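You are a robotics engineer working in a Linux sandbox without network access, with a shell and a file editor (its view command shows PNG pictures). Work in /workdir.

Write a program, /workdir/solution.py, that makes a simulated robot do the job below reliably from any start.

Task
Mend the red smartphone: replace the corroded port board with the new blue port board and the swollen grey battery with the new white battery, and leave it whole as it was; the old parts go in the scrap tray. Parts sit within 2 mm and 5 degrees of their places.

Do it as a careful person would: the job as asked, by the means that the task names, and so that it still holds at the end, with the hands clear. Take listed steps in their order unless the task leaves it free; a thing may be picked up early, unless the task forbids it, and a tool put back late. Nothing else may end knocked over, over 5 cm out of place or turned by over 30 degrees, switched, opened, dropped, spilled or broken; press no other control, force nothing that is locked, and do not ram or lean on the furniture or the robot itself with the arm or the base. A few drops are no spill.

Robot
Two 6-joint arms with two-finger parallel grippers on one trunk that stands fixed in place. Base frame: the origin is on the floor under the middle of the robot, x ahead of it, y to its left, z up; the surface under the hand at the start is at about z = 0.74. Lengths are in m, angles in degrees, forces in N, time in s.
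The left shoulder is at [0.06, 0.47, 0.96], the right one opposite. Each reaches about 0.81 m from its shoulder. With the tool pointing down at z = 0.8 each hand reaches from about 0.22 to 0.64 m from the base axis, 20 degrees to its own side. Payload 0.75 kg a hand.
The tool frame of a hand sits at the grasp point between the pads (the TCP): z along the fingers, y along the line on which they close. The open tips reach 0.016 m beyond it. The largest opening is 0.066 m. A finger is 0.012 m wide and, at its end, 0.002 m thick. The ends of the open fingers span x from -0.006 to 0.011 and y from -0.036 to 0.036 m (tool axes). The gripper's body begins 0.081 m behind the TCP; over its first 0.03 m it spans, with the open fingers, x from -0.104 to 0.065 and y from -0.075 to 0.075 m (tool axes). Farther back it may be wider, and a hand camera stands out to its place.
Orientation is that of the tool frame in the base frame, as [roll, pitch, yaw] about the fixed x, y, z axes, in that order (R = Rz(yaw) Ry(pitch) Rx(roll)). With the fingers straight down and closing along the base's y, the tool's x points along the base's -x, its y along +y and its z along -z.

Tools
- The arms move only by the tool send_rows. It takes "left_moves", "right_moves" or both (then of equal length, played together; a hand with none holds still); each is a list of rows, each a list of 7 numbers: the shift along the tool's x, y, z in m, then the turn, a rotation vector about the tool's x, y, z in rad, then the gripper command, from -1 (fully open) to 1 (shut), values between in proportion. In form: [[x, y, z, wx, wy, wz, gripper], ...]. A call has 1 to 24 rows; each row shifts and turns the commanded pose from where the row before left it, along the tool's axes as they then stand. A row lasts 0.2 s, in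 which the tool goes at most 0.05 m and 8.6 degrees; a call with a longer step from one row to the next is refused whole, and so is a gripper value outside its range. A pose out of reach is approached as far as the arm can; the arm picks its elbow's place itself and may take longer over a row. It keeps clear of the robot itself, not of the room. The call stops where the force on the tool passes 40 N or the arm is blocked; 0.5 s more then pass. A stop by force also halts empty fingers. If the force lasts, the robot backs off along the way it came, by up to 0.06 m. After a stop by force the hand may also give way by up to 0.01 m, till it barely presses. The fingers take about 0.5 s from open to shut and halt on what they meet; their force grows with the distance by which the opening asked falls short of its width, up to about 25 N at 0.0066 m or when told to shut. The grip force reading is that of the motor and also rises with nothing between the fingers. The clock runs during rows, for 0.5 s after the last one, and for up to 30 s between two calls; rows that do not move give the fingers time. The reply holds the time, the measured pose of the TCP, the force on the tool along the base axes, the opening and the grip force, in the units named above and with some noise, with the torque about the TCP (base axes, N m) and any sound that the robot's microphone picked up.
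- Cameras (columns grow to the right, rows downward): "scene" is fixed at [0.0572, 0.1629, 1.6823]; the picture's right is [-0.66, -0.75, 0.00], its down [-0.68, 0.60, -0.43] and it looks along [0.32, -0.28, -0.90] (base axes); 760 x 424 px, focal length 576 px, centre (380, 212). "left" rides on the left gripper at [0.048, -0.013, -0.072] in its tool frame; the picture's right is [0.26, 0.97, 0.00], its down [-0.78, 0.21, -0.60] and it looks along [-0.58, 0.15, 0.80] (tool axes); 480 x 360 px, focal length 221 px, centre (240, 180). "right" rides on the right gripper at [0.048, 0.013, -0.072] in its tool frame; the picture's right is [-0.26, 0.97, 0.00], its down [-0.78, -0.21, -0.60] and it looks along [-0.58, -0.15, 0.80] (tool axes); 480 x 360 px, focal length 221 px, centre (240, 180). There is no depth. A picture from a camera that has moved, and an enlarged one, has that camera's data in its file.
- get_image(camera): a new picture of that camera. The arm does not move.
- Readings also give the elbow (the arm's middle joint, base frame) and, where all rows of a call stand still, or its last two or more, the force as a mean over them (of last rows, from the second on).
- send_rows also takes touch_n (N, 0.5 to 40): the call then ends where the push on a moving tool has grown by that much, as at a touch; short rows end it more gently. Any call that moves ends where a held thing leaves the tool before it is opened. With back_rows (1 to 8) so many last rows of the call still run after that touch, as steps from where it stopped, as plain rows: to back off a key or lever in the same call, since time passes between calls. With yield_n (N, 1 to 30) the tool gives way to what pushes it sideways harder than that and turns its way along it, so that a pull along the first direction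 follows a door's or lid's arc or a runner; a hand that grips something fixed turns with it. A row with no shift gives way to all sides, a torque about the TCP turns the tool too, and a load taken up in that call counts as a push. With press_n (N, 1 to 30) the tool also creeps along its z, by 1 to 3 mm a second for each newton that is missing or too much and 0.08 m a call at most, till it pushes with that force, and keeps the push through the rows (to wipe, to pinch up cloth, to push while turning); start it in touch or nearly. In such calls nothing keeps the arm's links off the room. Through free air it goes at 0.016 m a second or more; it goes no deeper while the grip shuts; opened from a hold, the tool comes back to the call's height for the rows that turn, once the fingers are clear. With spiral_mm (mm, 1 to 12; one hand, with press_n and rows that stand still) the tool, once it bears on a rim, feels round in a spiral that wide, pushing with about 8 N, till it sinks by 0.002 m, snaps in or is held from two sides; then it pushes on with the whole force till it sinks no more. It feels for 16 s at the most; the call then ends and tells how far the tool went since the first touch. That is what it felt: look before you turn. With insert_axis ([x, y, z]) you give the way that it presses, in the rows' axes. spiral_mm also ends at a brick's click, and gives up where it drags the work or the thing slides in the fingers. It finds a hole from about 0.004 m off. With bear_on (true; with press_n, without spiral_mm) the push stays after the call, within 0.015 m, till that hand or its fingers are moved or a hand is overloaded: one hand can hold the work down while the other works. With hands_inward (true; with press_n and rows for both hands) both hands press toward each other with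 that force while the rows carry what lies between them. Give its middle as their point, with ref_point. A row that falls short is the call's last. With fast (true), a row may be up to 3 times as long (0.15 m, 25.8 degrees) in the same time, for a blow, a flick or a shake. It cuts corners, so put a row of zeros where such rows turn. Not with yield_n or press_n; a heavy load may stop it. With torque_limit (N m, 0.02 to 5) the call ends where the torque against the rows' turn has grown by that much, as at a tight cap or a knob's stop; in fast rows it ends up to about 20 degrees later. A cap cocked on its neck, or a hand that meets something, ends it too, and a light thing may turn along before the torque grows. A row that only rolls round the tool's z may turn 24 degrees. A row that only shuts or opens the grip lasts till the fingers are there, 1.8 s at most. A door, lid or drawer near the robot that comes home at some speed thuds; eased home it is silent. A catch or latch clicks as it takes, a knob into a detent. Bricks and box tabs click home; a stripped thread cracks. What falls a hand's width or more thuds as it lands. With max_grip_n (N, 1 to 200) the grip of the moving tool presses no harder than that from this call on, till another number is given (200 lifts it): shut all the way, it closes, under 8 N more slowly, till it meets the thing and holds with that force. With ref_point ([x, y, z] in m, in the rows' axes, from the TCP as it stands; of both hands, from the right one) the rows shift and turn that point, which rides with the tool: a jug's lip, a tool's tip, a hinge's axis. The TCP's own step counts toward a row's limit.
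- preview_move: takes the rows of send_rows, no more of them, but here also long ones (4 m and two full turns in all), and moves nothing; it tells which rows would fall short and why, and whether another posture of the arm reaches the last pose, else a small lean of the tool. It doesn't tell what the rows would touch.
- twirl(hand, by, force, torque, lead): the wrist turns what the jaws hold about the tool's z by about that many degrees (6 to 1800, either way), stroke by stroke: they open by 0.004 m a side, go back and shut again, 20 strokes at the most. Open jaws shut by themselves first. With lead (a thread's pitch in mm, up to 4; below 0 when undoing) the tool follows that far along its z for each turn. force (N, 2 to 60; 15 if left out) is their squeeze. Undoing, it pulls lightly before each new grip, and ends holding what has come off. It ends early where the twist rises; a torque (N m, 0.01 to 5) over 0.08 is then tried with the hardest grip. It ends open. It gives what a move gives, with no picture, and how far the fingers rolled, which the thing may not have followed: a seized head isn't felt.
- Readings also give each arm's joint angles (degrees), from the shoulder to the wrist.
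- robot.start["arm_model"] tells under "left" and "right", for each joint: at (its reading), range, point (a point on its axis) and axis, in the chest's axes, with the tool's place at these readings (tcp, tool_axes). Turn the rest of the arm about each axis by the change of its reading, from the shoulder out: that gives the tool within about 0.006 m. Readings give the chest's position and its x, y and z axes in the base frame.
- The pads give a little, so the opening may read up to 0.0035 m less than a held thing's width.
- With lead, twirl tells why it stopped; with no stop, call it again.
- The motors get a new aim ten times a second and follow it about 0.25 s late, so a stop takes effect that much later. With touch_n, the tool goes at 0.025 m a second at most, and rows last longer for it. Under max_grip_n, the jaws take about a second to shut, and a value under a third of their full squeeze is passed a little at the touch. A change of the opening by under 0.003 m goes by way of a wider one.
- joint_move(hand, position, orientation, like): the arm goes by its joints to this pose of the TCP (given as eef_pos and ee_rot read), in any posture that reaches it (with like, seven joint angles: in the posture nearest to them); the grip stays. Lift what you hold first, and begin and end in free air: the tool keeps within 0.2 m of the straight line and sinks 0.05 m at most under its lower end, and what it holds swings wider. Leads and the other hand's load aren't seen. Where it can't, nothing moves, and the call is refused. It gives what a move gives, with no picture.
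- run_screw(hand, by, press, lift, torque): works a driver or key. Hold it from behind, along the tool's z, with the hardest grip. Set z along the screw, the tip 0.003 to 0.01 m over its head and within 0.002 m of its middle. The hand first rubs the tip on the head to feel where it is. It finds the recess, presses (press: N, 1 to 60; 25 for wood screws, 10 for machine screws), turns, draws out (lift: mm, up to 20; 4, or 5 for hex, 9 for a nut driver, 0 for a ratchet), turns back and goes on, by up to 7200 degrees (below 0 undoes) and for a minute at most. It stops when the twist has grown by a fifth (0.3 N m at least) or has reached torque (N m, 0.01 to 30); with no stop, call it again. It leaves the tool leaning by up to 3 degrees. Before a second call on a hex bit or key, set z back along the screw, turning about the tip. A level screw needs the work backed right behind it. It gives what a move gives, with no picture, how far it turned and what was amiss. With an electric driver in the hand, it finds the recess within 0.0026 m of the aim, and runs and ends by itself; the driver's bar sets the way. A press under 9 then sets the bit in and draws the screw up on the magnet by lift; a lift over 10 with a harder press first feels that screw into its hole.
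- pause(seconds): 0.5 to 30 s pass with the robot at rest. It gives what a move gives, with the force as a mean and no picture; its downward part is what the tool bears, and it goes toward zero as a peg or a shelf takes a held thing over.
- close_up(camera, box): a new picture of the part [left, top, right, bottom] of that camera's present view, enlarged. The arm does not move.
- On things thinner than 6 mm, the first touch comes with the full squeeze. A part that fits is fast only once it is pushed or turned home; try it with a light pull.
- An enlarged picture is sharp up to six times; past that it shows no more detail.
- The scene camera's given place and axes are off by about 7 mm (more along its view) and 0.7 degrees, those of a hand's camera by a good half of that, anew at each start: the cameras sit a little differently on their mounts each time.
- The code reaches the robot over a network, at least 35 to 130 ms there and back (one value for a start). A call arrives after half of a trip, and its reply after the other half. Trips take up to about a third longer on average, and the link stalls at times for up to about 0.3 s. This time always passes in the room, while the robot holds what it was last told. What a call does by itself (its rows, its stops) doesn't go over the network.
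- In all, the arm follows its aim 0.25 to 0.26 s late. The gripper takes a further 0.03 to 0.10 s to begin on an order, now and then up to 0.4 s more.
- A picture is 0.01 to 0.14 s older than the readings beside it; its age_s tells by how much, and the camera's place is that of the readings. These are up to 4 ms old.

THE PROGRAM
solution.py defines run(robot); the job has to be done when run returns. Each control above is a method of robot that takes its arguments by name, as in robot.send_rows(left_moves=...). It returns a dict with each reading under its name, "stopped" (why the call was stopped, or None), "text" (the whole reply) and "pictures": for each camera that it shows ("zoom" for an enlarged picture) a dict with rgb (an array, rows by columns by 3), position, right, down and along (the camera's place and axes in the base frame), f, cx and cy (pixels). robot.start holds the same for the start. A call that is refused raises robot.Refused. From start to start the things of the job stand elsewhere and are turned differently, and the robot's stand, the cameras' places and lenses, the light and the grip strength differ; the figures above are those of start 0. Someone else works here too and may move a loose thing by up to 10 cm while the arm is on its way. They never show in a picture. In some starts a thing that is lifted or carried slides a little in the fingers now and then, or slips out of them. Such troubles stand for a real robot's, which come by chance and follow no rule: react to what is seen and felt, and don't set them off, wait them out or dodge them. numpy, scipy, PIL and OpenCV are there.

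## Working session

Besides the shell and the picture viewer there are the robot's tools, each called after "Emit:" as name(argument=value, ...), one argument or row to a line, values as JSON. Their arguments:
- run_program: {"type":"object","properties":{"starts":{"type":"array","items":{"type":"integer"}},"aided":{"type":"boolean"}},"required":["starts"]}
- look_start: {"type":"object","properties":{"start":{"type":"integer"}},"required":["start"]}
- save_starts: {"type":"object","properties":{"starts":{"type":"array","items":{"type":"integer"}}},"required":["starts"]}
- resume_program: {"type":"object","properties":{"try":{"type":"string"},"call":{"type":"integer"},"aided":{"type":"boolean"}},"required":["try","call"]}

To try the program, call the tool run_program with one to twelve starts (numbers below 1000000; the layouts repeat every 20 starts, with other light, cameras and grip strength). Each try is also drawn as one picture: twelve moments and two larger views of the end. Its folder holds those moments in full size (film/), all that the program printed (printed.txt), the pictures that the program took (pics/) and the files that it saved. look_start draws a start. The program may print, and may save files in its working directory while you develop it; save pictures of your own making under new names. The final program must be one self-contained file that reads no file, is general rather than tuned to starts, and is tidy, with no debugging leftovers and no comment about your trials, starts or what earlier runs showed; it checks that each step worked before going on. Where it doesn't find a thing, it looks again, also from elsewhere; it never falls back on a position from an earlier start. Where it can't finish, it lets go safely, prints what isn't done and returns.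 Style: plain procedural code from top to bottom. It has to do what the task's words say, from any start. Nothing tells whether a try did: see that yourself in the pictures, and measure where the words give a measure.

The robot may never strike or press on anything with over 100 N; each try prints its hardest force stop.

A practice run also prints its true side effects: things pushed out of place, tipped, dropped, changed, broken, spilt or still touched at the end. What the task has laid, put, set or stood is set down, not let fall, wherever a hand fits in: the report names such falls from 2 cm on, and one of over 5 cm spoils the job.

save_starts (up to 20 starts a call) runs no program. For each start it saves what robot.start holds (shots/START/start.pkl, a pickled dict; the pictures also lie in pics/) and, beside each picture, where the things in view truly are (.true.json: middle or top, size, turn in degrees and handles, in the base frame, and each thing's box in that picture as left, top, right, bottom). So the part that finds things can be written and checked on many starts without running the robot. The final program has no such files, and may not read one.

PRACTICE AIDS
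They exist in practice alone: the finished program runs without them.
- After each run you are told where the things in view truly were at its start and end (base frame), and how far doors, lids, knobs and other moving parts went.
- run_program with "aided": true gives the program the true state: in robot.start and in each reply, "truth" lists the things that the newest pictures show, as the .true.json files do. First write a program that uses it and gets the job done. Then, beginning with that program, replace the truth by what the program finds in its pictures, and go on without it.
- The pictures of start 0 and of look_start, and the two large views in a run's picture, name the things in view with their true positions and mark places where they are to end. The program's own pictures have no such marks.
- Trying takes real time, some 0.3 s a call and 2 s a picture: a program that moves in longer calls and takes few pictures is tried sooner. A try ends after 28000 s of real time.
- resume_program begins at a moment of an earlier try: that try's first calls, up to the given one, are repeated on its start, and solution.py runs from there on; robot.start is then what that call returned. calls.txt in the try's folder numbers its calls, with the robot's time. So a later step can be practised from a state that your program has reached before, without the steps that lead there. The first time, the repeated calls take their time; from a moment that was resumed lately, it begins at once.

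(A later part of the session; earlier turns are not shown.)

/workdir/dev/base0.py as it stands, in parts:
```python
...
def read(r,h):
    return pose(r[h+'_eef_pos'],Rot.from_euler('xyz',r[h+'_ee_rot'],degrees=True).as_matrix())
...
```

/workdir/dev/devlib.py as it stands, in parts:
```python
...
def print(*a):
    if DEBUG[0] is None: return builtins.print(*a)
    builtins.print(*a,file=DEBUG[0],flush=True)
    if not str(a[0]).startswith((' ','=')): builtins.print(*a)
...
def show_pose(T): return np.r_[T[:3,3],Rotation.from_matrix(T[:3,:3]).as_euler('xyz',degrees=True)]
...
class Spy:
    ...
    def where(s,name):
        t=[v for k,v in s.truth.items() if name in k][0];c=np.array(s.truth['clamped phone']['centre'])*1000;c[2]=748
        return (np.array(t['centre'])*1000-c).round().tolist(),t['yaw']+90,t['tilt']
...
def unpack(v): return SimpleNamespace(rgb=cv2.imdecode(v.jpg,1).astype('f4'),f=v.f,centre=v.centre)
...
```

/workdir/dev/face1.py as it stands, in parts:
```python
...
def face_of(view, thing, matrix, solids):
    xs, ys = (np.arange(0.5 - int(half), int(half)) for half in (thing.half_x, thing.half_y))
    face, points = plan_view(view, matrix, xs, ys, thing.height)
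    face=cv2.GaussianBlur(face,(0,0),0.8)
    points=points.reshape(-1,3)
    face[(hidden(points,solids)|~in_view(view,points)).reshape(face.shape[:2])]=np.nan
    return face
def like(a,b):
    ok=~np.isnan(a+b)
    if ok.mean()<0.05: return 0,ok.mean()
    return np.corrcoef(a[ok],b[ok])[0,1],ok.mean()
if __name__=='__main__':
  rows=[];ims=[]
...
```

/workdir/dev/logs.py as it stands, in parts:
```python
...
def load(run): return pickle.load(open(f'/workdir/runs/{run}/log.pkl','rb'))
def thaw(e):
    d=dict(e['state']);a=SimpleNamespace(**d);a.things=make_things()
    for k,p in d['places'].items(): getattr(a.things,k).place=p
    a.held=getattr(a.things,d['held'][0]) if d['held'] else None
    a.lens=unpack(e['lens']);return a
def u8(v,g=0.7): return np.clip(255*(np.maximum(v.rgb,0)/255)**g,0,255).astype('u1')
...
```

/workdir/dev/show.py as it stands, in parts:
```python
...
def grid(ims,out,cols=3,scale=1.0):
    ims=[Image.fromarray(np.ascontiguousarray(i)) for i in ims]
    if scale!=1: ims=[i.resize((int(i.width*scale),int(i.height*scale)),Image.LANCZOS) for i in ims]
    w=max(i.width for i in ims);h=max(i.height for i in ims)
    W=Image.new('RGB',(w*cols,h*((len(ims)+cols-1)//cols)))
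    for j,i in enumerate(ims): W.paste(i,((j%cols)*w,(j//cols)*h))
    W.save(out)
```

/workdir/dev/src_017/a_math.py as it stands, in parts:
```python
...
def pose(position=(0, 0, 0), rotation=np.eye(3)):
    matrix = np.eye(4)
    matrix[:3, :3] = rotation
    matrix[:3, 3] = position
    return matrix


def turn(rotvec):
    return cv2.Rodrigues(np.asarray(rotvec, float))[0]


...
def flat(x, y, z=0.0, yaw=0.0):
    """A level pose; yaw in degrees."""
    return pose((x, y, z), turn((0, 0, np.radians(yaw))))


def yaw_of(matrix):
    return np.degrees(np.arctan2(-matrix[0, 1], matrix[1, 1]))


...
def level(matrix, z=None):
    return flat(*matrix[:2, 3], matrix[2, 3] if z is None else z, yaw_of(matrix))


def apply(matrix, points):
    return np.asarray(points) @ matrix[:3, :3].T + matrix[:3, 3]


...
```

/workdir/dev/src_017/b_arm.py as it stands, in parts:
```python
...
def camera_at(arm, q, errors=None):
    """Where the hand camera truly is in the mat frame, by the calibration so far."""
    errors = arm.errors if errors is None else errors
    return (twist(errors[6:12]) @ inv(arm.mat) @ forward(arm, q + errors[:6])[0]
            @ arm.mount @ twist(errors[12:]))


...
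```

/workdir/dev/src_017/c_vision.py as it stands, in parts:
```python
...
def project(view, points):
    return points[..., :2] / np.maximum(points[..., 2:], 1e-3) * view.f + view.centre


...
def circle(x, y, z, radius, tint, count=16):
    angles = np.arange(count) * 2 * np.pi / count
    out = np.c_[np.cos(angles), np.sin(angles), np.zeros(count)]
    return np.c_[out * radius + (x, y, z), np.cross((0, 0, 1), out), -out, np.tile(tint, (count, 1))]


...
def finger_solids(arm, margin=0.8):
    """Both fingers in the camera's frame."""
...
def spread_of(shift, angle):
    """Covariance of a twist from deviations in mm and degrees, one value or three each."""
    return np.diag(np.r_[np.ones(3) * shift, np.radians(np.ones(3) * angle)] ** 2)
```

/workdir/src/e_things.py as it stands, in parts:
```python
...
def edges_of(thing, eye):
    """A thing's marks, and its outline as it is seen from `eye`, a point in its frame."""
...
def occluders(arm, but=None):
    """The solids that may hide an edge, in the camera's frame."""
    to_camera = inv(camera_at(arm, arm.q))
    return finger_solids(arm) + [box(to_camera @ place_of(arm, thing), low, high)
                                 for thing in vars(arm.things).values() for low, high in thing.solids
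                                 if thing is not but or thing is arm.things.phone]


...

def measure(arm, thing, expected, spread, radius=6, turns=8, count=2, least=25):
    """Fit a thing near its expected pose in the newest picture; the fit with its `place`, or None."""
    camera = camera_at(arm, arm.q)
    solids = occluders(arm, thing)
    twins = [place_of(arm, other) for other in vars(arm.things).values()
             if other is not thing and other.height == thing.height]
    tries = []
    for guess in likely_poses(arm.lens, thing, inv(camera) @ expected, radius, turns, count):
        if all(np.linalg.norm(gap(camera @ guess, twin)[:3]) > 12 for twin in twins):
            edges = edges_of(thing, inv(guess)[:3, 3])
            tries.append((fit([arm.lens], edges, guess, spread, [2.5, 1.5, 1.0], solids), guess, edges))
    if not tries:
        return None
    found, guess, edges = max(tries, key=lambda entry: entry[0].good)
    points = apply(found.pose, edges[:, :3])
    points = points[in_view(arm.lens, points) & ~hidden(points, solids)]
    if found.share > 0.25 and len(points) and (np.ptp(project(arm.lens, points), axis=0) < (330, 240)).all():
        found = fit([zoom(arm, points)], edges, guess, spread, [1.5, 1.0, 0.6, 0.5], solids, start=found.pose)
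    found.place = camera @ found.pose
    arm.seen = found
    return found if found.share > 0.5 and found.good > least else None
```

View /workdir/pics/a.png

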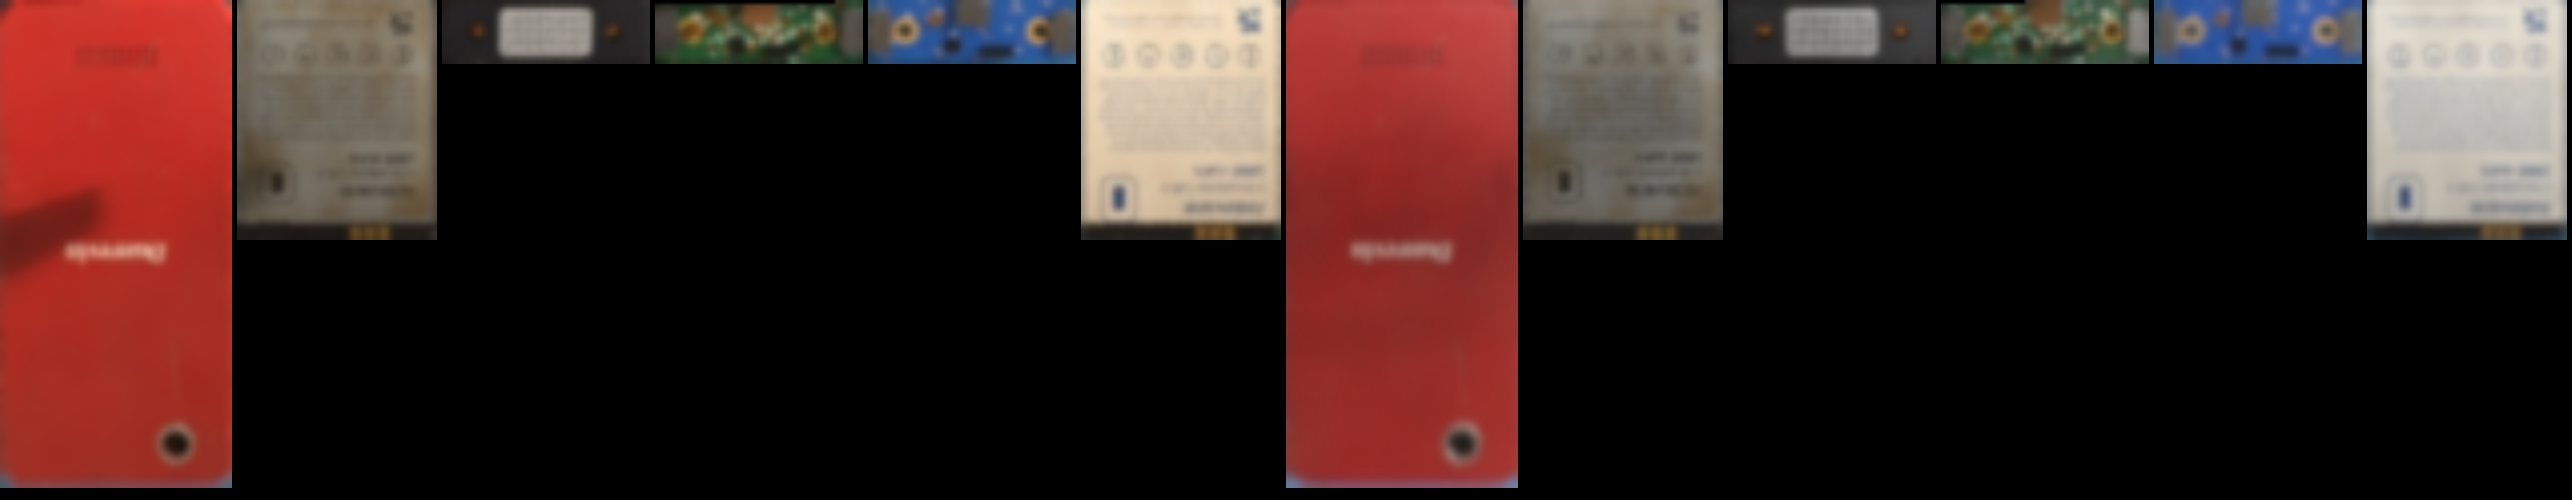

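```bash
cd /workdir/dev; python3 - <<'E'
import pickle,numpy as np
np.set_printoptions(precision=1,suppress=True)
for r in pickle.load(open('/tmp/face.pkl','rb')):
    if r[4]!=9 and (0.55<r[4]<0.85 or (r[3]>0.7 and r[4]<0.85)): print(r[0],r[1],r[2],'share %.2f like %.2f vis %.2f'%r[3:6],r[6],r[7])
E
```

```text
016_start2 57 old_board share 0.86 like 0.81 vis 0.95 [-47.4  -0.   25.1] left
016_start20 57 old_board share 0.86 like 0.78 vis 0.94 [-47.3   0.   25. ] left
016_start21 29 old_battery share 0.92 like 0.81 vis 1.00 [-5.3  0.3 25. ] left
016_start21 66 old_board share 0.70 like 0.79 vis 0.95 [  4.8 216.1   4. ] left
016_start21 87 new_board share 0.87 like 0.85 vis 0.94 [-47.6  -0.2  24.9] right
016_start25 44 old_battery share 0.89 like 0.12 vis 0.92 [ 46.5 190.3   2.2] left
016_start25 129 new_battery share 0.84 like 0.81 vis 1.00 [  7.4 -53.2   7.3] right
016_start25 153 new_battery share 0.89 like 0.85 vis 1.00 [ 12.2 -53.5   7.5] right
016_start27 38 old_battery share 0.88 like 0.75 vis 1.00 [ 47.7 215.4   2.2] left
016_start27 57 old_board share 0.84 like 0.84 vis 0.94 [-47.3  -0.1  25. ] left
016_start29 38 old_battery share 0.95 like 0.75 vis 1.00 [12.1 97.6 -1.4] left
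016_start29 75 old_board share 0.74 like 0.85 vis 0.94 [10.7 98.2 -0.3] right
016_start29 80 old_board share 0.73 like 0.80 vis 0.94 [10.9 98.  -0.5] left
016_start29 89 old_board share 0.64 like 0.83 vis 0.94 [  4.9 215.7   2.8] left
017_start25 37 old_battery share 0.89 like 0.38 vis 0.91 [ 14.2 173.4  10.1] left
017_start25 119 speaker share 0.70 like 0.37 vis 0.72 [-88.3   5.6  22. ] right
017_start32 60 old_battery share 0.94 like 0.08 vis 0.84 [-14.   14.2  30.9] left
017_start32 61 old_battery share 0.76 like 0.31 vis 0.89 [-20.7  16.5  33. ] left
017_start32 97 old_battery share 0.78 like 0.47 vis 0.85 [-5.9 -3.8 24.6] left
017_start33 66 old_board share 0.85 like 0.83 vis 0.96 [-47.7  -1.7  25.1] left
017_start33 72 old_board share 0.74 like 0.79 vis 0.97 [-10.8 114.4   0. ] left
017_start33 78 old_board share 0.66 like 0.83 vis 0.97 [  9.8 178.9   8. ] left
017_start33 83 old_board share 0.72 like 0.75 vis 0.97 [  8.4 178.8  11.2] left
017_start33 102 new_board share 0.81 like 0.66 vis 1.00 [-54.7 -76.3   0.8] right
017_start33 109 new_board share 0.83 like 0.65 vis 1.00 [ -54.1 -124.7    7.8] right
017_start34 76 new_board share 0.51 like 0.59 vis 0.97 [-52.7 -58.9   5.1] right
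017_start34 83 new_board share 0.74 like 0.61 vis 1.00 [ -54.3 -124.1    7.4] right
017_start39 44 old_battery share 0.95 like 0.78 vis 1.00 [ 48.8 215.    2.8] left
017_start39 64 old_board share 0.82 like 0.80 vis 0.94 [-47.4  -1.4  26.3] left
017_start41 36 old_battery share 0.91 like 0.81 vis 1.00 [-5.3  0.1 25.1] left
017_start41 40 old_battery share 1.00 like 0.76 vis 0.07 [-1.2 23.5  0.3] left
017_start41 42 old_battery share 1.00 like 0.00 vis 0.02 [-5.1 20.7  0.3] left
017_start41 44 old_battery share 0.90 like -0.51 vis 0.12 [-1.1 25.8  0.3] left
017_start41 49 old_battery share 0.94 like 0.51 vis 0.20 [ 5.5 17.1  4. ] left
017_start41 54 old_battery share 0.64 like 0.63 vis 0.34 [ 2.6 13.5  3.9] left
017_start41 71 old_battery share 0.60 like 0.64 vis 1.00 [-6.7 -4.3 27.3] left
017_start41 74 old_battery share 0.52 like 0.62 vis 1.00 [-5.9 -3.5 25.4] left
017_start41 78 old_battery share 0.59 like 0.62 vis 1.00 [-6.5 -5.  26.5] left
017_start41 81 old_battery share 0.50 like 0.61 vis 1.00 [-5.9 -4.5 25.5] left
017_start41 85 old_battery share 0.60 like 0.61 vis 1.00 [-7.1 -5.6 27. ] left
017_start41 88 old_battery share 0.51 like 0.62 vis 1.00 [-5.9 -4.6 25.6] left
017_start41 92 old_battery share 0.61 like 0.62 vis 1.00 [-6.7 -5.9 27. ] left
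017_start41 95 old_battery share 0.52 like 0.63 vis 1.00 [-6.  -5.3 25.8] left
017_start41 99 old_battery share 0.60 like 0.62 vis 1.00 [-6.9 -7.8 27. ] left
017_start41 102 old_battery share 0.55 like 0.63 vis 1.00 [-6.1 -6.7 25.3] left
017_start46 41 old_battery share 0.95 like 0.71 vis 1.00 [ 57.9 101.4  -0.6] left
017_start46 42 old_battery share 0.84 like 0.59 vis 1.00 [ 53.6 102.1  -0.6] left
017_start46 54 old_battery share 0.84 like 0.27 vis 1.00 [ 30.9 132.    9.4] left
017_start46 58 old_battery share 0.74 like 0.10 vis 1.00 [ 35.9 131.7   8.8] left
017_start46 67 old_battery share 0.95 like 0.70 vis 1.00 [ 52.5 213.3   2.5] left
017_start46 106 old_board share 0.80 like 0.40 vis 1.00 [-5.2 71.6 -0.1] left
017_start46 113 old_board share 0.82 like 0.55 vis 0.94 [ 9.5 96.7 -1. ] left
017_start46 126 old_board share 0.60 like 0.84 vis 1.00 [  4.7 216.8   3.3] left
017_start46 136 new_board share 0.81 like 0.70 vis 1.00 [-53.4 -63.7   6.2] right
017_start46 143 new_board share 0.76 like 0.73 vis 1.00 [ -55.4 -125.4    7.2] right
```

```bash
cd /workdir/dev; cat > face2.py <<'E'
from face1 import *
ims=[]
for arg in sys.argv[1:]:
    run,idx=arg.split(':');L=load(run)
    for i in idx.split(','):
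        e=L[int(i)];e0=[x for x in L if x['kind']=='measure' and x['ok'] and x['thing']==e['thing'] and not x['args']][0]
        col=[]
        for x in(e0,e):
            a=thaw(x);th=getattr(a.things,x['thing']);f=face_of(a.lens,th,inv(x['T'])@x['pose'],occluders(a,th))
            im=np.zeros((250,215,3),'u1');f=cv2.resize(np.nan_to_num(f).astype('u1'),None,fx=4,fy=4);im[:f.shape[0],:f.shape[1]]=f[:250];col.append(im)
        col.append(cv2.resize(u8(a.lens,1),(215,161)))
        im=np.vstack(col);cv2.putText(im,f'{run[4:]} {i}',(4,245),0,0.5,(255,255,0),1);ims.append(im)
cv2.imwrite('/workdir/pics/a.png',np.hstack(ims)[...,::-1])
E
python3 face2.py 016_start25:44 017_start25:37 017_start46:41,54,106,113 017_start33:102 017_start34:83 017_start41:71
```

```text
(no output)
```

View /workdir/pics/a.png

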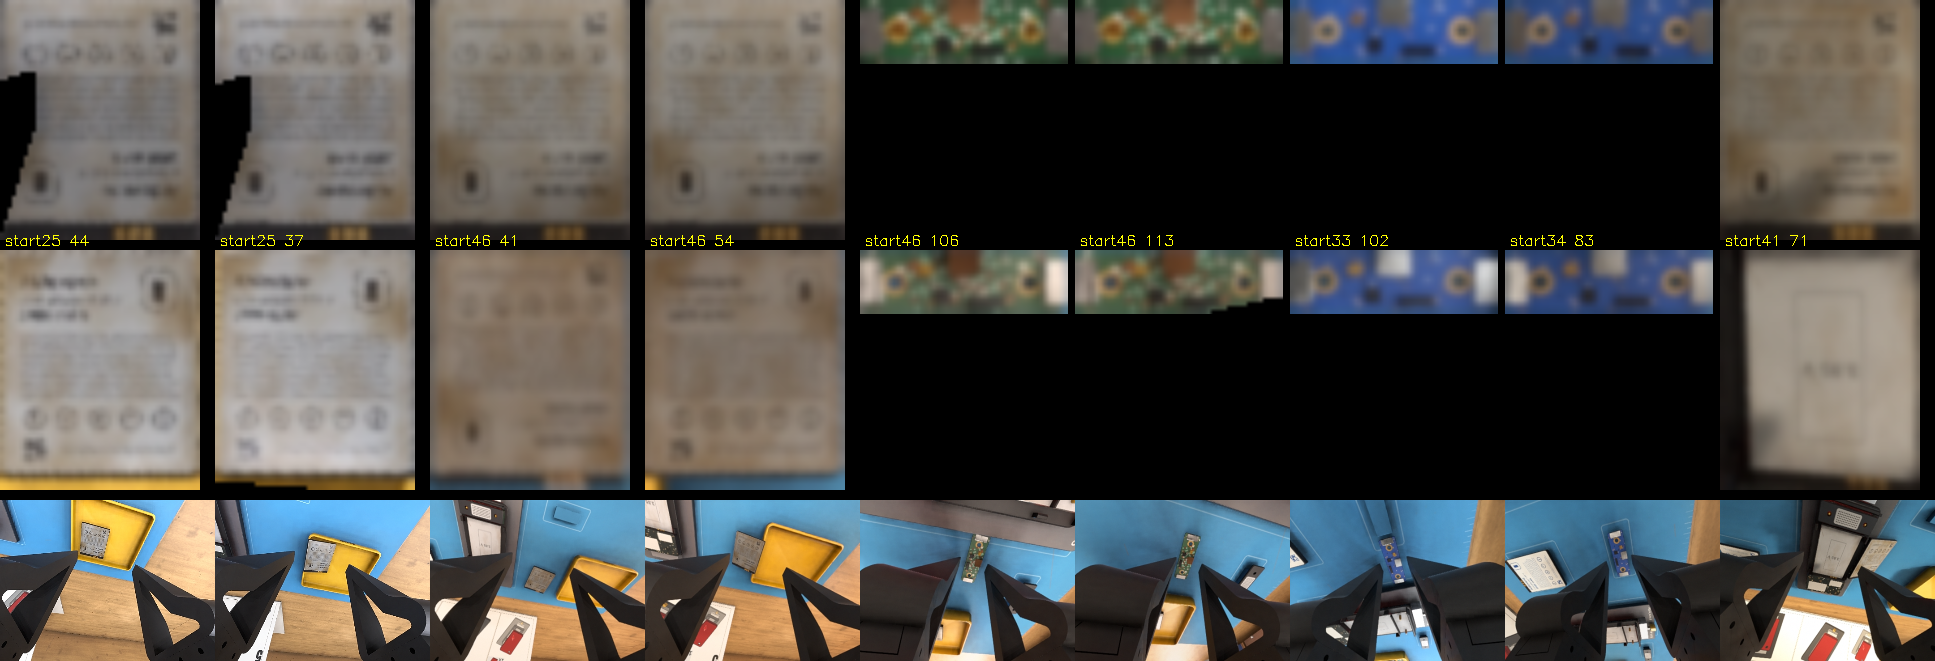

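```bash
cd /workdir/dev; cat > face3.py <<'E'
from face1 import *
def feat(face,hp,sat,cw):
    ok=~np.isnan(face[...,0]);f=np.nan_to_num(face)+10
    L=f.mean(2);m=ok.astype('f4')
    loc=cv2.GaussianBlur(L*m,(0,0),hp)/(cv2.GaussianBlur(m,(0,0),hp)+1e-6)
    out=np.dstack([np.tanh((L/(loc+1e-6)-1)/sat),cw*(f/L[...,None]-1)])
    out[~ok]=np.nan
    return out[1:-1,1:-1]
def cos(a,b):
    ok=~np.isnan(a+b);a,b=a[ok],b[ok]
    return a@b/np.sqrt((a@a)*(b@b)+1e-9)
import os
if not os.path.exists('/tmp/faces.pkl'):
  D=[]
  for run in [d.split('/')[-1] for d in sorted(glob.glob('/workdir/runs/01[67]_*'))]:
    try: L=load(run)
    except Exception: continue
    F={}
    for i,e in enumerate(L):
        if e['kind']=='measure' and e['ok'] and e['thing'] not in('phone','tray') and not e['state']['held']:
            a=thaw(e);th=getattr(a.things,e['thing'])
            f=face_of(a.lens,th,inv(e['T'])@e['pose'],occluders(a,th))
            if e['thing'] not in F:
                if not e['args']: F[e['thing']]=f
            else:
                l,v=like(f,F[e['thing']]);t=e['thing']
                true=(l>0.69 if 'battery' in t or t=='speaker' else l>0.39 and abs(yaw_of(e['pose']))<120) and v>0.4
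                if v>0.4: D.append((run,i,t,true,f,F[t]))
  pickle.dump(D,open('/tmp/faces.pkl','wb'))
D=pickle.load(open('/tmp/faces.pkl','rb'))
for hp,sat,cw in((3,0.05,1),(3,0.1,1),(2,0.05,1),(5,0.1,1),(3,0.1,0.5),(3,0.05,2)):
    print(hp,sat,cw)
    for t in('cover','old_battery','new_battery','speaker','old_board','new_board'):
        v=[(cos(feat(d[4],hp,sat,cw),feat(d[5],hp,sat,cw)),d[3]) for d in D if d[2]==t]
        print('   ',t,'true',np.sort([x for x,y in v if y])[:5],'false',np.sort([x for x,y in v if not y])[-4:])
E
python3 face3.py
```

```text
3 0.05 1
    cover true [0.91 0.93 0.94 0.94 0.94] false [0.9]
    old_battery true [0.42 0.51 0.59 0.72 0.75] false [0.29 0.3  0.3  0.75]
    new_battery true [0.36 0.46 0.81 0.84 0.85] false []
    speaker true [0.73 0.73 0.76 0.76 0.77] false [0.35 0.36 0.38 0.42]
    old_board true [0.6  0.6  0.62 0.76 0.79] false [0.28]
    new_board true [0.5  0.57 0.58 0.61 0.61] false []
3 0.1 1
    cover true [0.94 0.96 0.97 0.97 0.97] false [0.94]
    old_battery true [0.44 0.55 0.6  0.79 0.8 ] false [0.34 0.34 0.42 0.82]
    new_battery true [0.47 0.6  0.87 0.88 0.89] false []
    speaker true [0.8  0.81 0.82 0.82 0.83] false [0.37 0.37 0.42 0.47]
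    old_board true [0.63 0.65 0.66 0.82 0.83] false [0.3]
    new_board true [0.57 0.62 0.64 0.65 0.69] false []
2 0.05 1
    cover true [0.92 0.95 0.95 0.95 0.96] false [0.92]
    old_battery true [0.32 0.44 0.5  0.71 0.76] false [0.27 0.28 0.3  0.75]
    new_battery true [0.33 0.45 0.84 0.85 0.87] false []
    speaker true [0.69 0.72 0.73 0.73 0.73] false [0.36 0.37 0.37 0.43]
    old_board true [0.53 0.59 0.6  0.78 0.81] false [0.23]
    new_board true [0.56 0.59 0.64 0.65 0.67] false []
5 0.1 1
    cover true [0.93 0.94 0.94 0.95 0.96] false [0.94]
    old_battery true [0.51 0.64 0.67 0.72 0.74] false [0.35 0.36 0.4  0.79]
    new_battery true [0.52 0.63 0.79 0.86 0.87] false []
    speaker true [0.87 0.88 0.88 0.89 0.89] false [0.34 0.37 0.43 0.46]
    old_board true [0.63 0.66 0.71 0.79 0.84] false [0.34]
    new_board true [0.53 0.56 0.58 0.59 0.64] false []
3 0.1 0.5
    cover true [0.82 0.9  0.9  0.9  0.9 ] false [0.82]
    old_battery true [0.39 0.54 0.58 0.76 0.78] false [0.32 0.32 0.39 0.82]
    new_battery true [0.48 0.6  0.87 0.87 0.88] false []
    speaker true [0.81 0.82 0.83 0.84 0.84] false [0.44 0.44 0.46 0.5 ]
    old_board true [0.61 0.62 0.64 0.81 0.82] false [0.27]
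    new_board true [0.44 0.51 0.53 0.54 0.58] false []
3 0.05 2
    cover true [0.97 0.98 0.98 0.98 0.98] false [0.97]
    old_battery true [0.5  0.52 0.62 0.77 0.78] false [0.38 0.38 0.38 0.77]
    new_battery true [0.34 0.47 0.84 0.85 0.86] false []
    speaker true [0.7  0.7  0.72 0.73 0.73] false [0.31 0.32 0.33 0.37]
    old_board true [0.64 0.67 0.68 0.82 0.82] false [0.36]
    new_board true [0.7  0.73 0.75 0.76 0.77] false []
```

```bash
cd /workdir/dev; cat > face4.py <<'E'
exec(open('face3.py').read().split("for hp,sat,cw in((")[0])
for d in D:
    c=cos(feat(d[4],5,0.1,1.5),feat(d[5],5,0.1,1.5))
    if (d[3] and c<0.7) or (not d[3] and c>0.38): print(d[:4],round(c,2))
E
python3 face4.py;  python3 face2.py 016_start25:129,153 017_start46:41,42,67 016_start29:38
```

```text
('016_start20', 156, 'cover', np.False_) 0.96
('016_start25', 129, 'new_battery', np.True_) 0.5
('016_start27', 38, 'old_battery', np.True_) 0.64
('016_start28', 29, 'old_battery', np.True_) 0.55
('017_start25', 119, 'speaker', np.False_) 0.43
('017_start25', 120, 'speaker', np.False_) 0.41
('017_start32', 35, 'old_battery', np.True_) 0.69
('017_start33', 102, 'new_board', np.True_) 0.65
('017_start34', 76, 'new_board', np.True_) 0.68
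('017_start34', 83, 'new_board', np.True_) 0.67
('017_start36', 57, 'old_battery', np.False_) 0.39
('017_start36', 69, 'old_battery', np.False_) 0.38
('017_start36', 71, 'old_battery', np.False_) 0.38
('017_start36', 73, 'old_battery', np.False_) 0.38
('017_start36', 77, 'old_battery', np.False_) 0.38
('017_start36', 81, 'old_battery', np.False_) 0.38
('017_start41', 71, 'old_battery', np.False_) 0.39
('017_start41', 92, 'old_battery', np.False_) 0.39
('017_start41', 99, 'old_battery', np.False_) 0.38
('017_start46', 42, 'old_battery', np.False_) 0.43
('017_start46', 58, 'old_battery', np.False_) 0.79
('017_start46', 106, 'old_board', np.True_) 0.65
('017_start46', 113, 'old_board', np.True_) 0.68
('017_start46', 197, 'new_battery', np.True_) 0.63
```

View /workdir/pics/a.png

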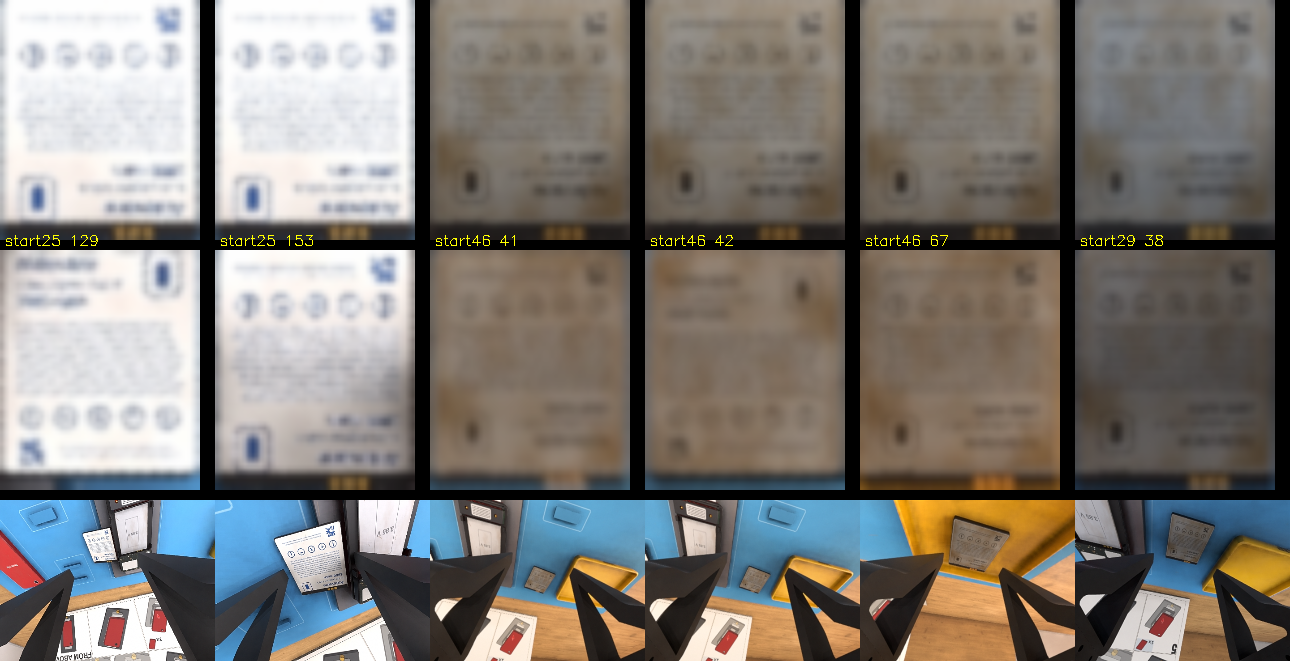

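```bash
cd /workdir/dev; cat > lost0.py <<'E'
from face1 import *
C=[]
for run in [d.split('/')[-1] for d in sorted(glob.glob('/workdir/runs/01[6-9]_*'))]:
    try: L=load(run)
    except Exception: continue
    F={};n={}
    for i,e in enumerate(L):
        if e['kind']!='measure' or e['thing'] in('phone','tray'): continue
        if e['ok'] and not e['state']['held'] and not e['args'] and e['thing'] not in F:
            a=thaw(e);th=getattr(a.things,e['thing']);F[e['thing']]=face_of(a.lens,th,inv(e['T'])@e['pose'],occluders(a,th))
        if e['args'] and e['args'][0]==130 and abs(e['expected'][2,3]-3)<.01 and e['thing'] in F:
            k=(e['thing'],tuple(e['expected'][:2,3].round()));n[k]=n.get(k,0)+1
            if n[k]<=3 and len([1 for q in n if q[0]==e['thing']])<=3: C.append((run,i,e,F[e['thing']]))
pickle.dump(C,open('/tmp/lost.pkl','wb'))
ims=[]
for k,(run,i,e,f) in enumerate(C):
    im=cv2.resize(u8(unpack(e['lens'])),(320,240));u=project(unpack(e['lens']),apply(inv(e['T']),e['expected'][:3,3]))/1.5
    cv2.circle(im,tuple(u.astype(int).tolist()),4,(255,0,0),-1);cv2.putText(im,f'{k} {run} {i} {e["thing"]}',(4,14),0,0.45,(255,255,0),1);ims.append(im)
print(len(C));grid(ims,'/workdir/pics/a.png',6)
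E
python3 lost0.py
```

```text
23
```

View /workdir/pics/a.png

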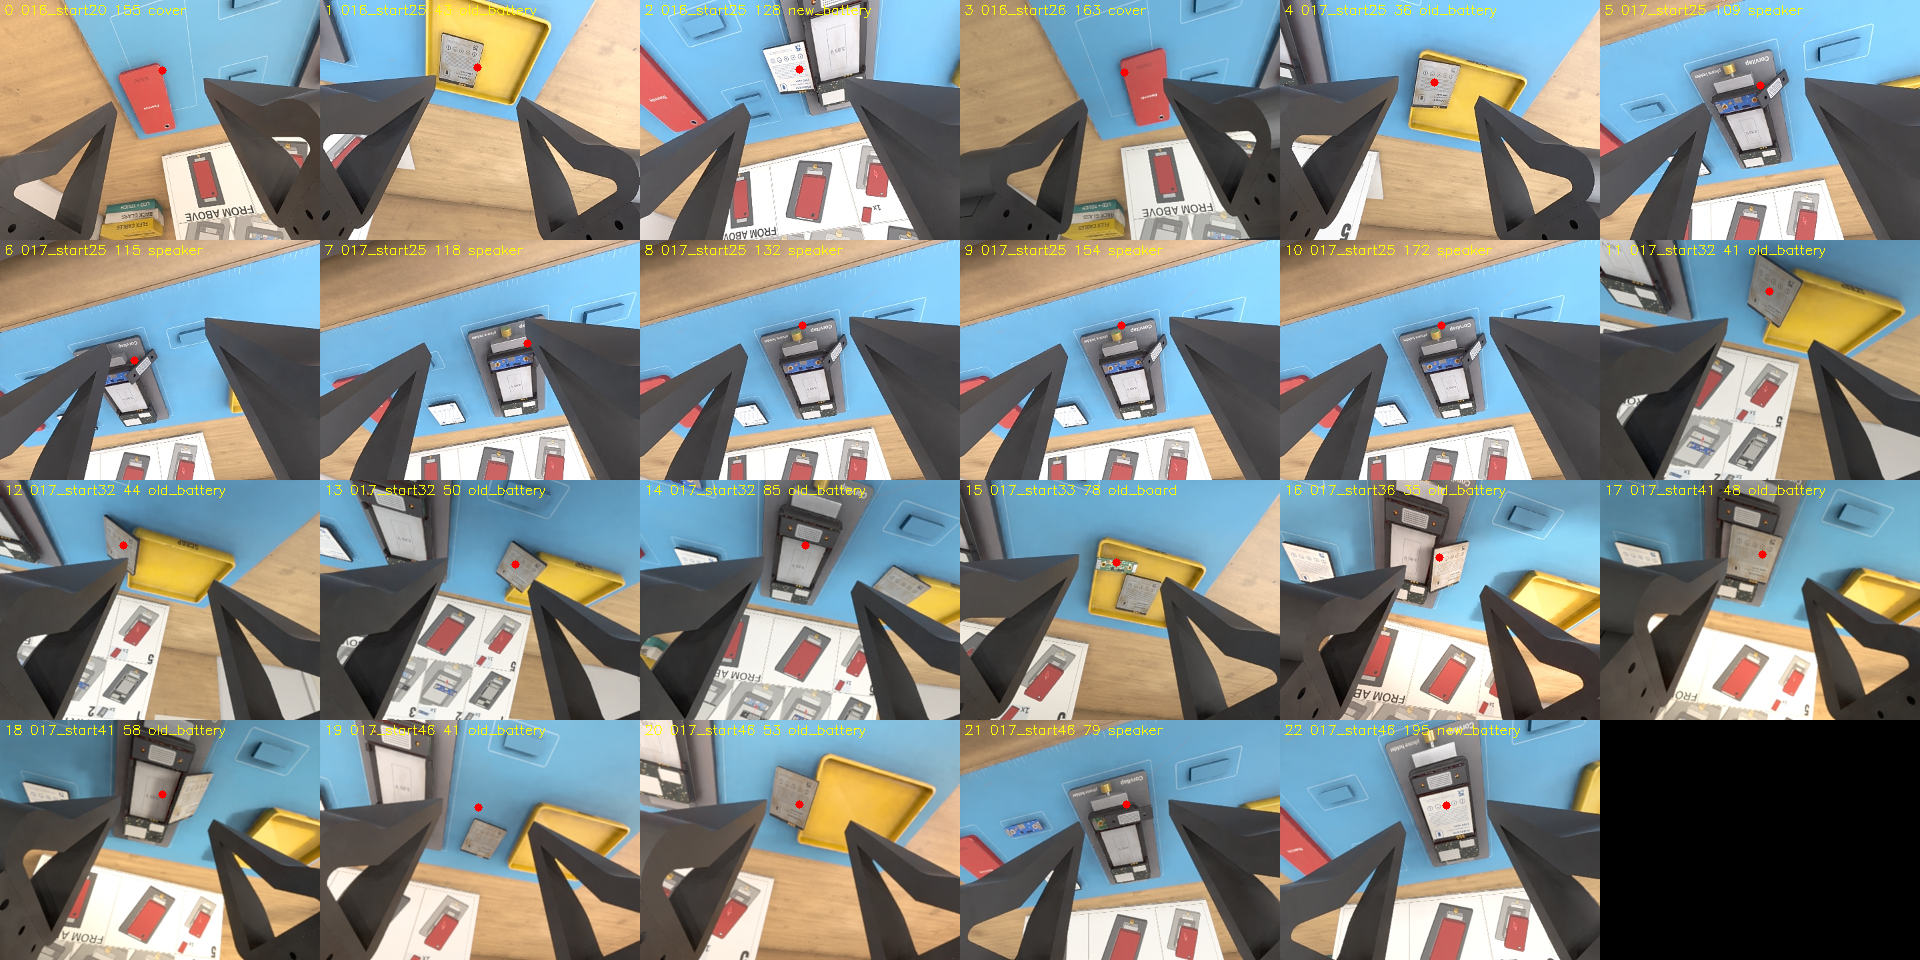

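```bash
cd /workdir/dev; cat > lost1.py <<'E'
from face1 import *
import time
def pattern(face):
    ok=~np.isnan(face[...,0]);f=np.nan_to_num(face)+10
    L=f.mean(2);m=ok.astype('f4')
    loc=cv2.GaussianBlur(L*m,(0,0),5)/(cv2.GaussianBlur(m,(0,0),5)+1e-6)
    out=np.dstack([np.tanh((L/(loc+1e-6)-1)/0.1),1.5*(f/L[...,None]-1)])
    out[~ok]=np.nan
    return out[1:-1,1:-1]
def likeness(a,b):
    a,b=pattern(a),pattern(b);ok=~np.isnan(a+b);a,b=a[ok],b[ok]
    return a@b/np.sqrt((a@a)*(b@b)+1e-9) if ok.mean()>0.4 else 0
def matching_poses(view,camera,thing,around,count=8,K1=2.0,K2=0.3,N=160):
    random=np.random.default_rng(0)
    cells=np.argwhere(~np.isnan(thing.face[1:-1,1:-1,0]))+1
    cells=cells[random.permutation(len(cells))[:N]]
    points=np.c_[cells+0.5-np.array(thing.face.shape[:2])/2,np.zeros(len(cells))]
    def tones(rgb):
        rgb=rgb+10;light=rgb.mean(-1,keepdims=True)
        return np.concatenate([np.log(light),rgb/light],-1)
    wanted=tones(thing.face[tuple(cells.T)])
    shade=wanted[:,0]-wanted[:,0].mean();shade/=np.linalg.norm(shade)
    picture=tones(cv2.GaussianBlur(view.rgb,(0,0),1.2))
    to_cam=inv(camera)@level(around,0)
    def match(p):
        R=to_cam[:3,:3]@Rotation.from_rotvec(np.c_[p[:,3:5],0*p[:,0]]).as_matrix()@Rotation.from_rotvec(p[:,5:]*[0,0,1]).as_matrix()
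        X=(points.astype('f4')@R.transpose(0,2,1).astype('f4'))+apply(to_cam,p[:,:3])[:,None].astype('f4')
        u=project(view,X).astype('f4')
        seen=cv2.remap(picture,u,None,cv2.INTER_LINEAR)
        m=seen[...,0].mean(1);l=seen[...,0]-m[:,None]
        s=l@shade/(np.linalg.norm(l,axis=1)+0.03*np.sqrt(N))-K1*np.abs(seen[...,1:]-wanted[:,1:]).mean((1,2))-K2*np.abs(m-wanted[:,0].mean())
        return np.where((p[:,2]>0)&(p[:,2]<42)&(np.hypot(p[:,3],p[:,4])<1.15),s,-9)
    P=random.normal(size=(120000,6))*(45,45,0,0.45,0.45,0.45)
    P[:,2]=random.uniform(2,38,len(P));P[::2,3:5]*=0.2
    S=np.concatenate([match(p) for p in np.split(P,12)])
    o=np.argsort(-S);P,S=P[o],S[o]
    _,first=np.unique(np.round(P[:,:2]/10),axis=0,return_index=True)
    first=np.sort(first)[:120];P=P[first];S=S[first]
    ray=apply(inv(level(around,0)),camera[:3,3])
    for k,scale in enumerate(np.geomspace(1,0.12,16)):
        C=random.normal(size=(len(P),80,7))*(2,2,2,0.12,0.12,0.07,0.04)*scale;C[:,0]=0
        D=C[...,6:]*(P[:,None,:3]-ray);C=P[:,None]+C[...,:6];C[...,:3]+=D
        s=match(C.reshape(-1,6)).reshape(len(P),-1)
        P=C[np.arange(len(P)),s.argmax(1)];S=s.max(1)
    o=np.argsort(-S)[:40]
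    return [(S[i],level(around,0)@pose(P[i,:3],turn((*P[i,3:5],0))@turn((0,0,P[i,5])))@flat(0,0,-thing.height)) for i in o]
def job(k):
    run,i,e,f=C[k];a=thaw(e);th=getattr(a.things,e['thing']);th.face=f;cam=camera_at(a,a.q);t=time.time()
    R=matching_poses(a.lens,cam,th,e['expected'],**KW)
    fs=finger_solids(a)
    L=[likeness(face_of(a.lens,th,inv(cam)@p,fs),f) for s,p in R];j=int(np.argmax(L));t=time.time()-t
    E=edges_of(th,inv(R[j][1])[:3,:3]@cam[:3,3]+inv(R[j][1])[:3,3])
    F=fit([a.lens],E,inv(cam)@R[j][1],spread_of((4,4,6),(10,10,6)),[2.5,1.5,1.0],fs);p=cam@F.pose
    builtins.print(k,e['thing'],'rank',j,'S %.2f/%.2f like %.2f'%(R[j][0],R[0][0],L[j]),show_pose(R[j][1]).round(0),'fit',F.good,round(F.share,2),show_pose(p).round(0),'like %.2f'%likeness(face_of(a.lens,th,F.pose,fs),f),'%.1fs'%t)
    im=u8(a.lens)
    for T,col in((inv(cam)@R[j][1],(255,0,255)),(F.pose,(0,255,0))):
        q=project(a.lens,apply(T,[(x*th.half_x,y*th.half_y,th.height) for x,y in((1,1),(1,-1),(-1,-1),(-1,1))]));cv2.polylines(im,[q.round().astype('i4')],True,col,1)
    c=np.clip(q.mean(0),(120,90),(360,270)).astype(int);im=cv2.resize(im[c[1]-90:c[1]+90,c[0]-120:c[0]+120],(320,240),interpolation=cv2.INTER_CUBIC);cv2.putText(im,str(k),(4,14),0,0.5,(255,255,0),1)
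    return im
if __name__=='__main__':
    from multiprocessing import Pool
    cv2.setNumThreads(1)
    C=pickle.load(open('/tmp/lost.pkl','rb'));KW=eval(sys.argv[1]) if len(sys.argv)>1 else {}
    grid(Pool(2).map(job,range(len(C)),1),'/workdir/pics/a.png',6)
E
OMP_NUM_THREADS=1 python3 lost1.py | sort -n
```

```text
0 cover rank 3 S 0.30/0.30 like 0.99 [  48. -266.   -0.    2.    0.   -1.] fit 136 0.94 [  48. -265.    1.    0.    1.   -0.] like 0.99 2.5s
1 old_battery rank 3 S 0.76/0.76 like 0.88 [ 52. 190.  -1.  -1.  -1.  -0.] fit 98 0.86 [ 52. 190.  -0.   1.  -3.   0.] like 0.87 2.5s
2 new_battery rank 1 S 0.84/0.84 like 0.87 [ 13. -54.   5.  18.  -2.   0.] fit 107 0.94 [ 12. -53.   8.  17.  -0.   1.] like 0.93 2.4s
3 cover rank 27 S 0.18/0.29 like 0.97 [  35. -209.    8.   -2.    4.   -2.] fit 113 0.94 [  42. -208.   -1.    1.   -0.    1.] like 0.99 2.4s
4 old_battery rank 0 S 0.74/0.74 like 0.85 [ 20. 174.   6. -20.  -2.  -1.] fit 87 0.76 [ 19. 174.  10. -17.  -1.   0.] like 0.80 2.7s
5 speaker rank 0 S 0.81/0.81 like 0.87 [-52.  38.  19. -48.   1.  12.] fit 84 1.0 [-54.  38.  22. -49.  -0.  10.] like 0.86 2.7s
6 speaker rank 0 S 0.84/0.84 like 0.90 [-53.  38.  19. -49.   1.  10.] fit 84 1.0 [-55.  39.  22. -50.  -2.  10.] like 0.86 2.7s
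7 speaker rank 38 S 0.73/0.78 like 0.64 [-79. -13.  34.  35.  -1.  86.] fit 60 0.71 [-77. -14.  31.  34.   1.  89.] like 0.75 2.6s
8 speaker rank 4 S 0.78/0.80 like 0.84 [-61.  36.  31. -51.   2.   4.] fit 84 1.0 [-60.  37.  29. -51.   0.   7.] like 0.82 2.7s
9 speaker rank 1 S 0.78/0.78 like 0.85 [-52.  38.  18. -48.   3.   9.] fit 84 1.0 [-55.  38.  22. -49.   1.  10.] like 0.82 2.9s
10 speaker rank 0 S 0.79/0.79 like 0.87 [-48.  39.  12. -46.   3.  11.] fit 84 1.0 [-52.  38.  18. -47.   1.  12.] like 0.82 2.7s
11 old_battery rank 6 S 0.70/0.71 like 0.87 [ 10. 142.  10.  31.  -1.  -0.] fit 99 0.87 [  9. 141.  11.  31.  -0.  -0.] like 0.89 2.6s
12 old_battery rank 23 S 0.32/0.55 like 0.55 [  5. 138.  30.  34.  49. 115.] fit 26 0.41 [  6. 137.  31.  29.  46. 109.] like 0.00 2.6s
13 old_battery rank 1 S 0.59/0.59 like 0.88 [ 13. 144.   8.  32.  -1.   0.] fit 76 0.7 [ 13. 143.   7.  32.  -2.  -1.] like 0.88 2.7s
14 old_battery rank 5 S 0.49/0.53 like 0.57 [ -2.   4.  20. -50. -26. -42.] fit 45 0.39 [ -2.   3.  21. -50. -27. -47.] like 0.50 2.8s
15 old_board rank 0 S 0.53/0.53 like 0.90 [ 10. 179.   8. -14.   3.   1.] fit 89 0.59 [  9. 179.  10. -15.   2.   0.] like 0.89 2.7s
16 old_battery rank 11 S 0.61/0.63 like 0.44 [ 14. -10.  -3.  38. -33.  -2.] fit 51 0.59 [  8.  -8.   3.  38. -13.   3.] like 0.43 2.7s
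17 old_battery rank 8 S 0.71/0.73 like 0.63 [-5. 12. 26. -5. -8. -0.] fit 82 0.8 [-8. 12. 32. -3. -7. -1.] like 0.54 2.7s
18 old_battery rank 2 S 0.69/0.70 like 0.59 [120. -54.   3. -36.  17. -69.] fit 0 0.0 [120. -54.   3. -36.  17. -69.] like 0.59 2.8s
19 old_battery rank 11 S 0.60/0.64 like 0.41 [ 18. -20.  -2.  32. -33. -13.] fit 0 0.0 [ 18. -20.  -2.  32. -33. -13.] like 0.41 2.9s
20 old_battery rank 4 S 0.73/0.73 like 0.81 [ 36. 132.   9.  26.   1.   2.] fit 91 0.8 [ 36. 132.   8.  23.  -1.  -0.] like 0.90 3.0s
21 speaker rank 3 S 0.87/0.87 like 0.95 [-50.  17.  30.  -6.   4.  -3.] fit 84 1.0 [-51.  17.  33.  -0.  -5.   0.] like 0.90 2.8s
22 new_battery rank 0 S 0.82/0.82 like 0.84 [-6.  0. 26.  4.  1.  1.] fit 106 0.93 [-8.  0. 29.  0.  4. -1.] like 0.93 2.7s
```

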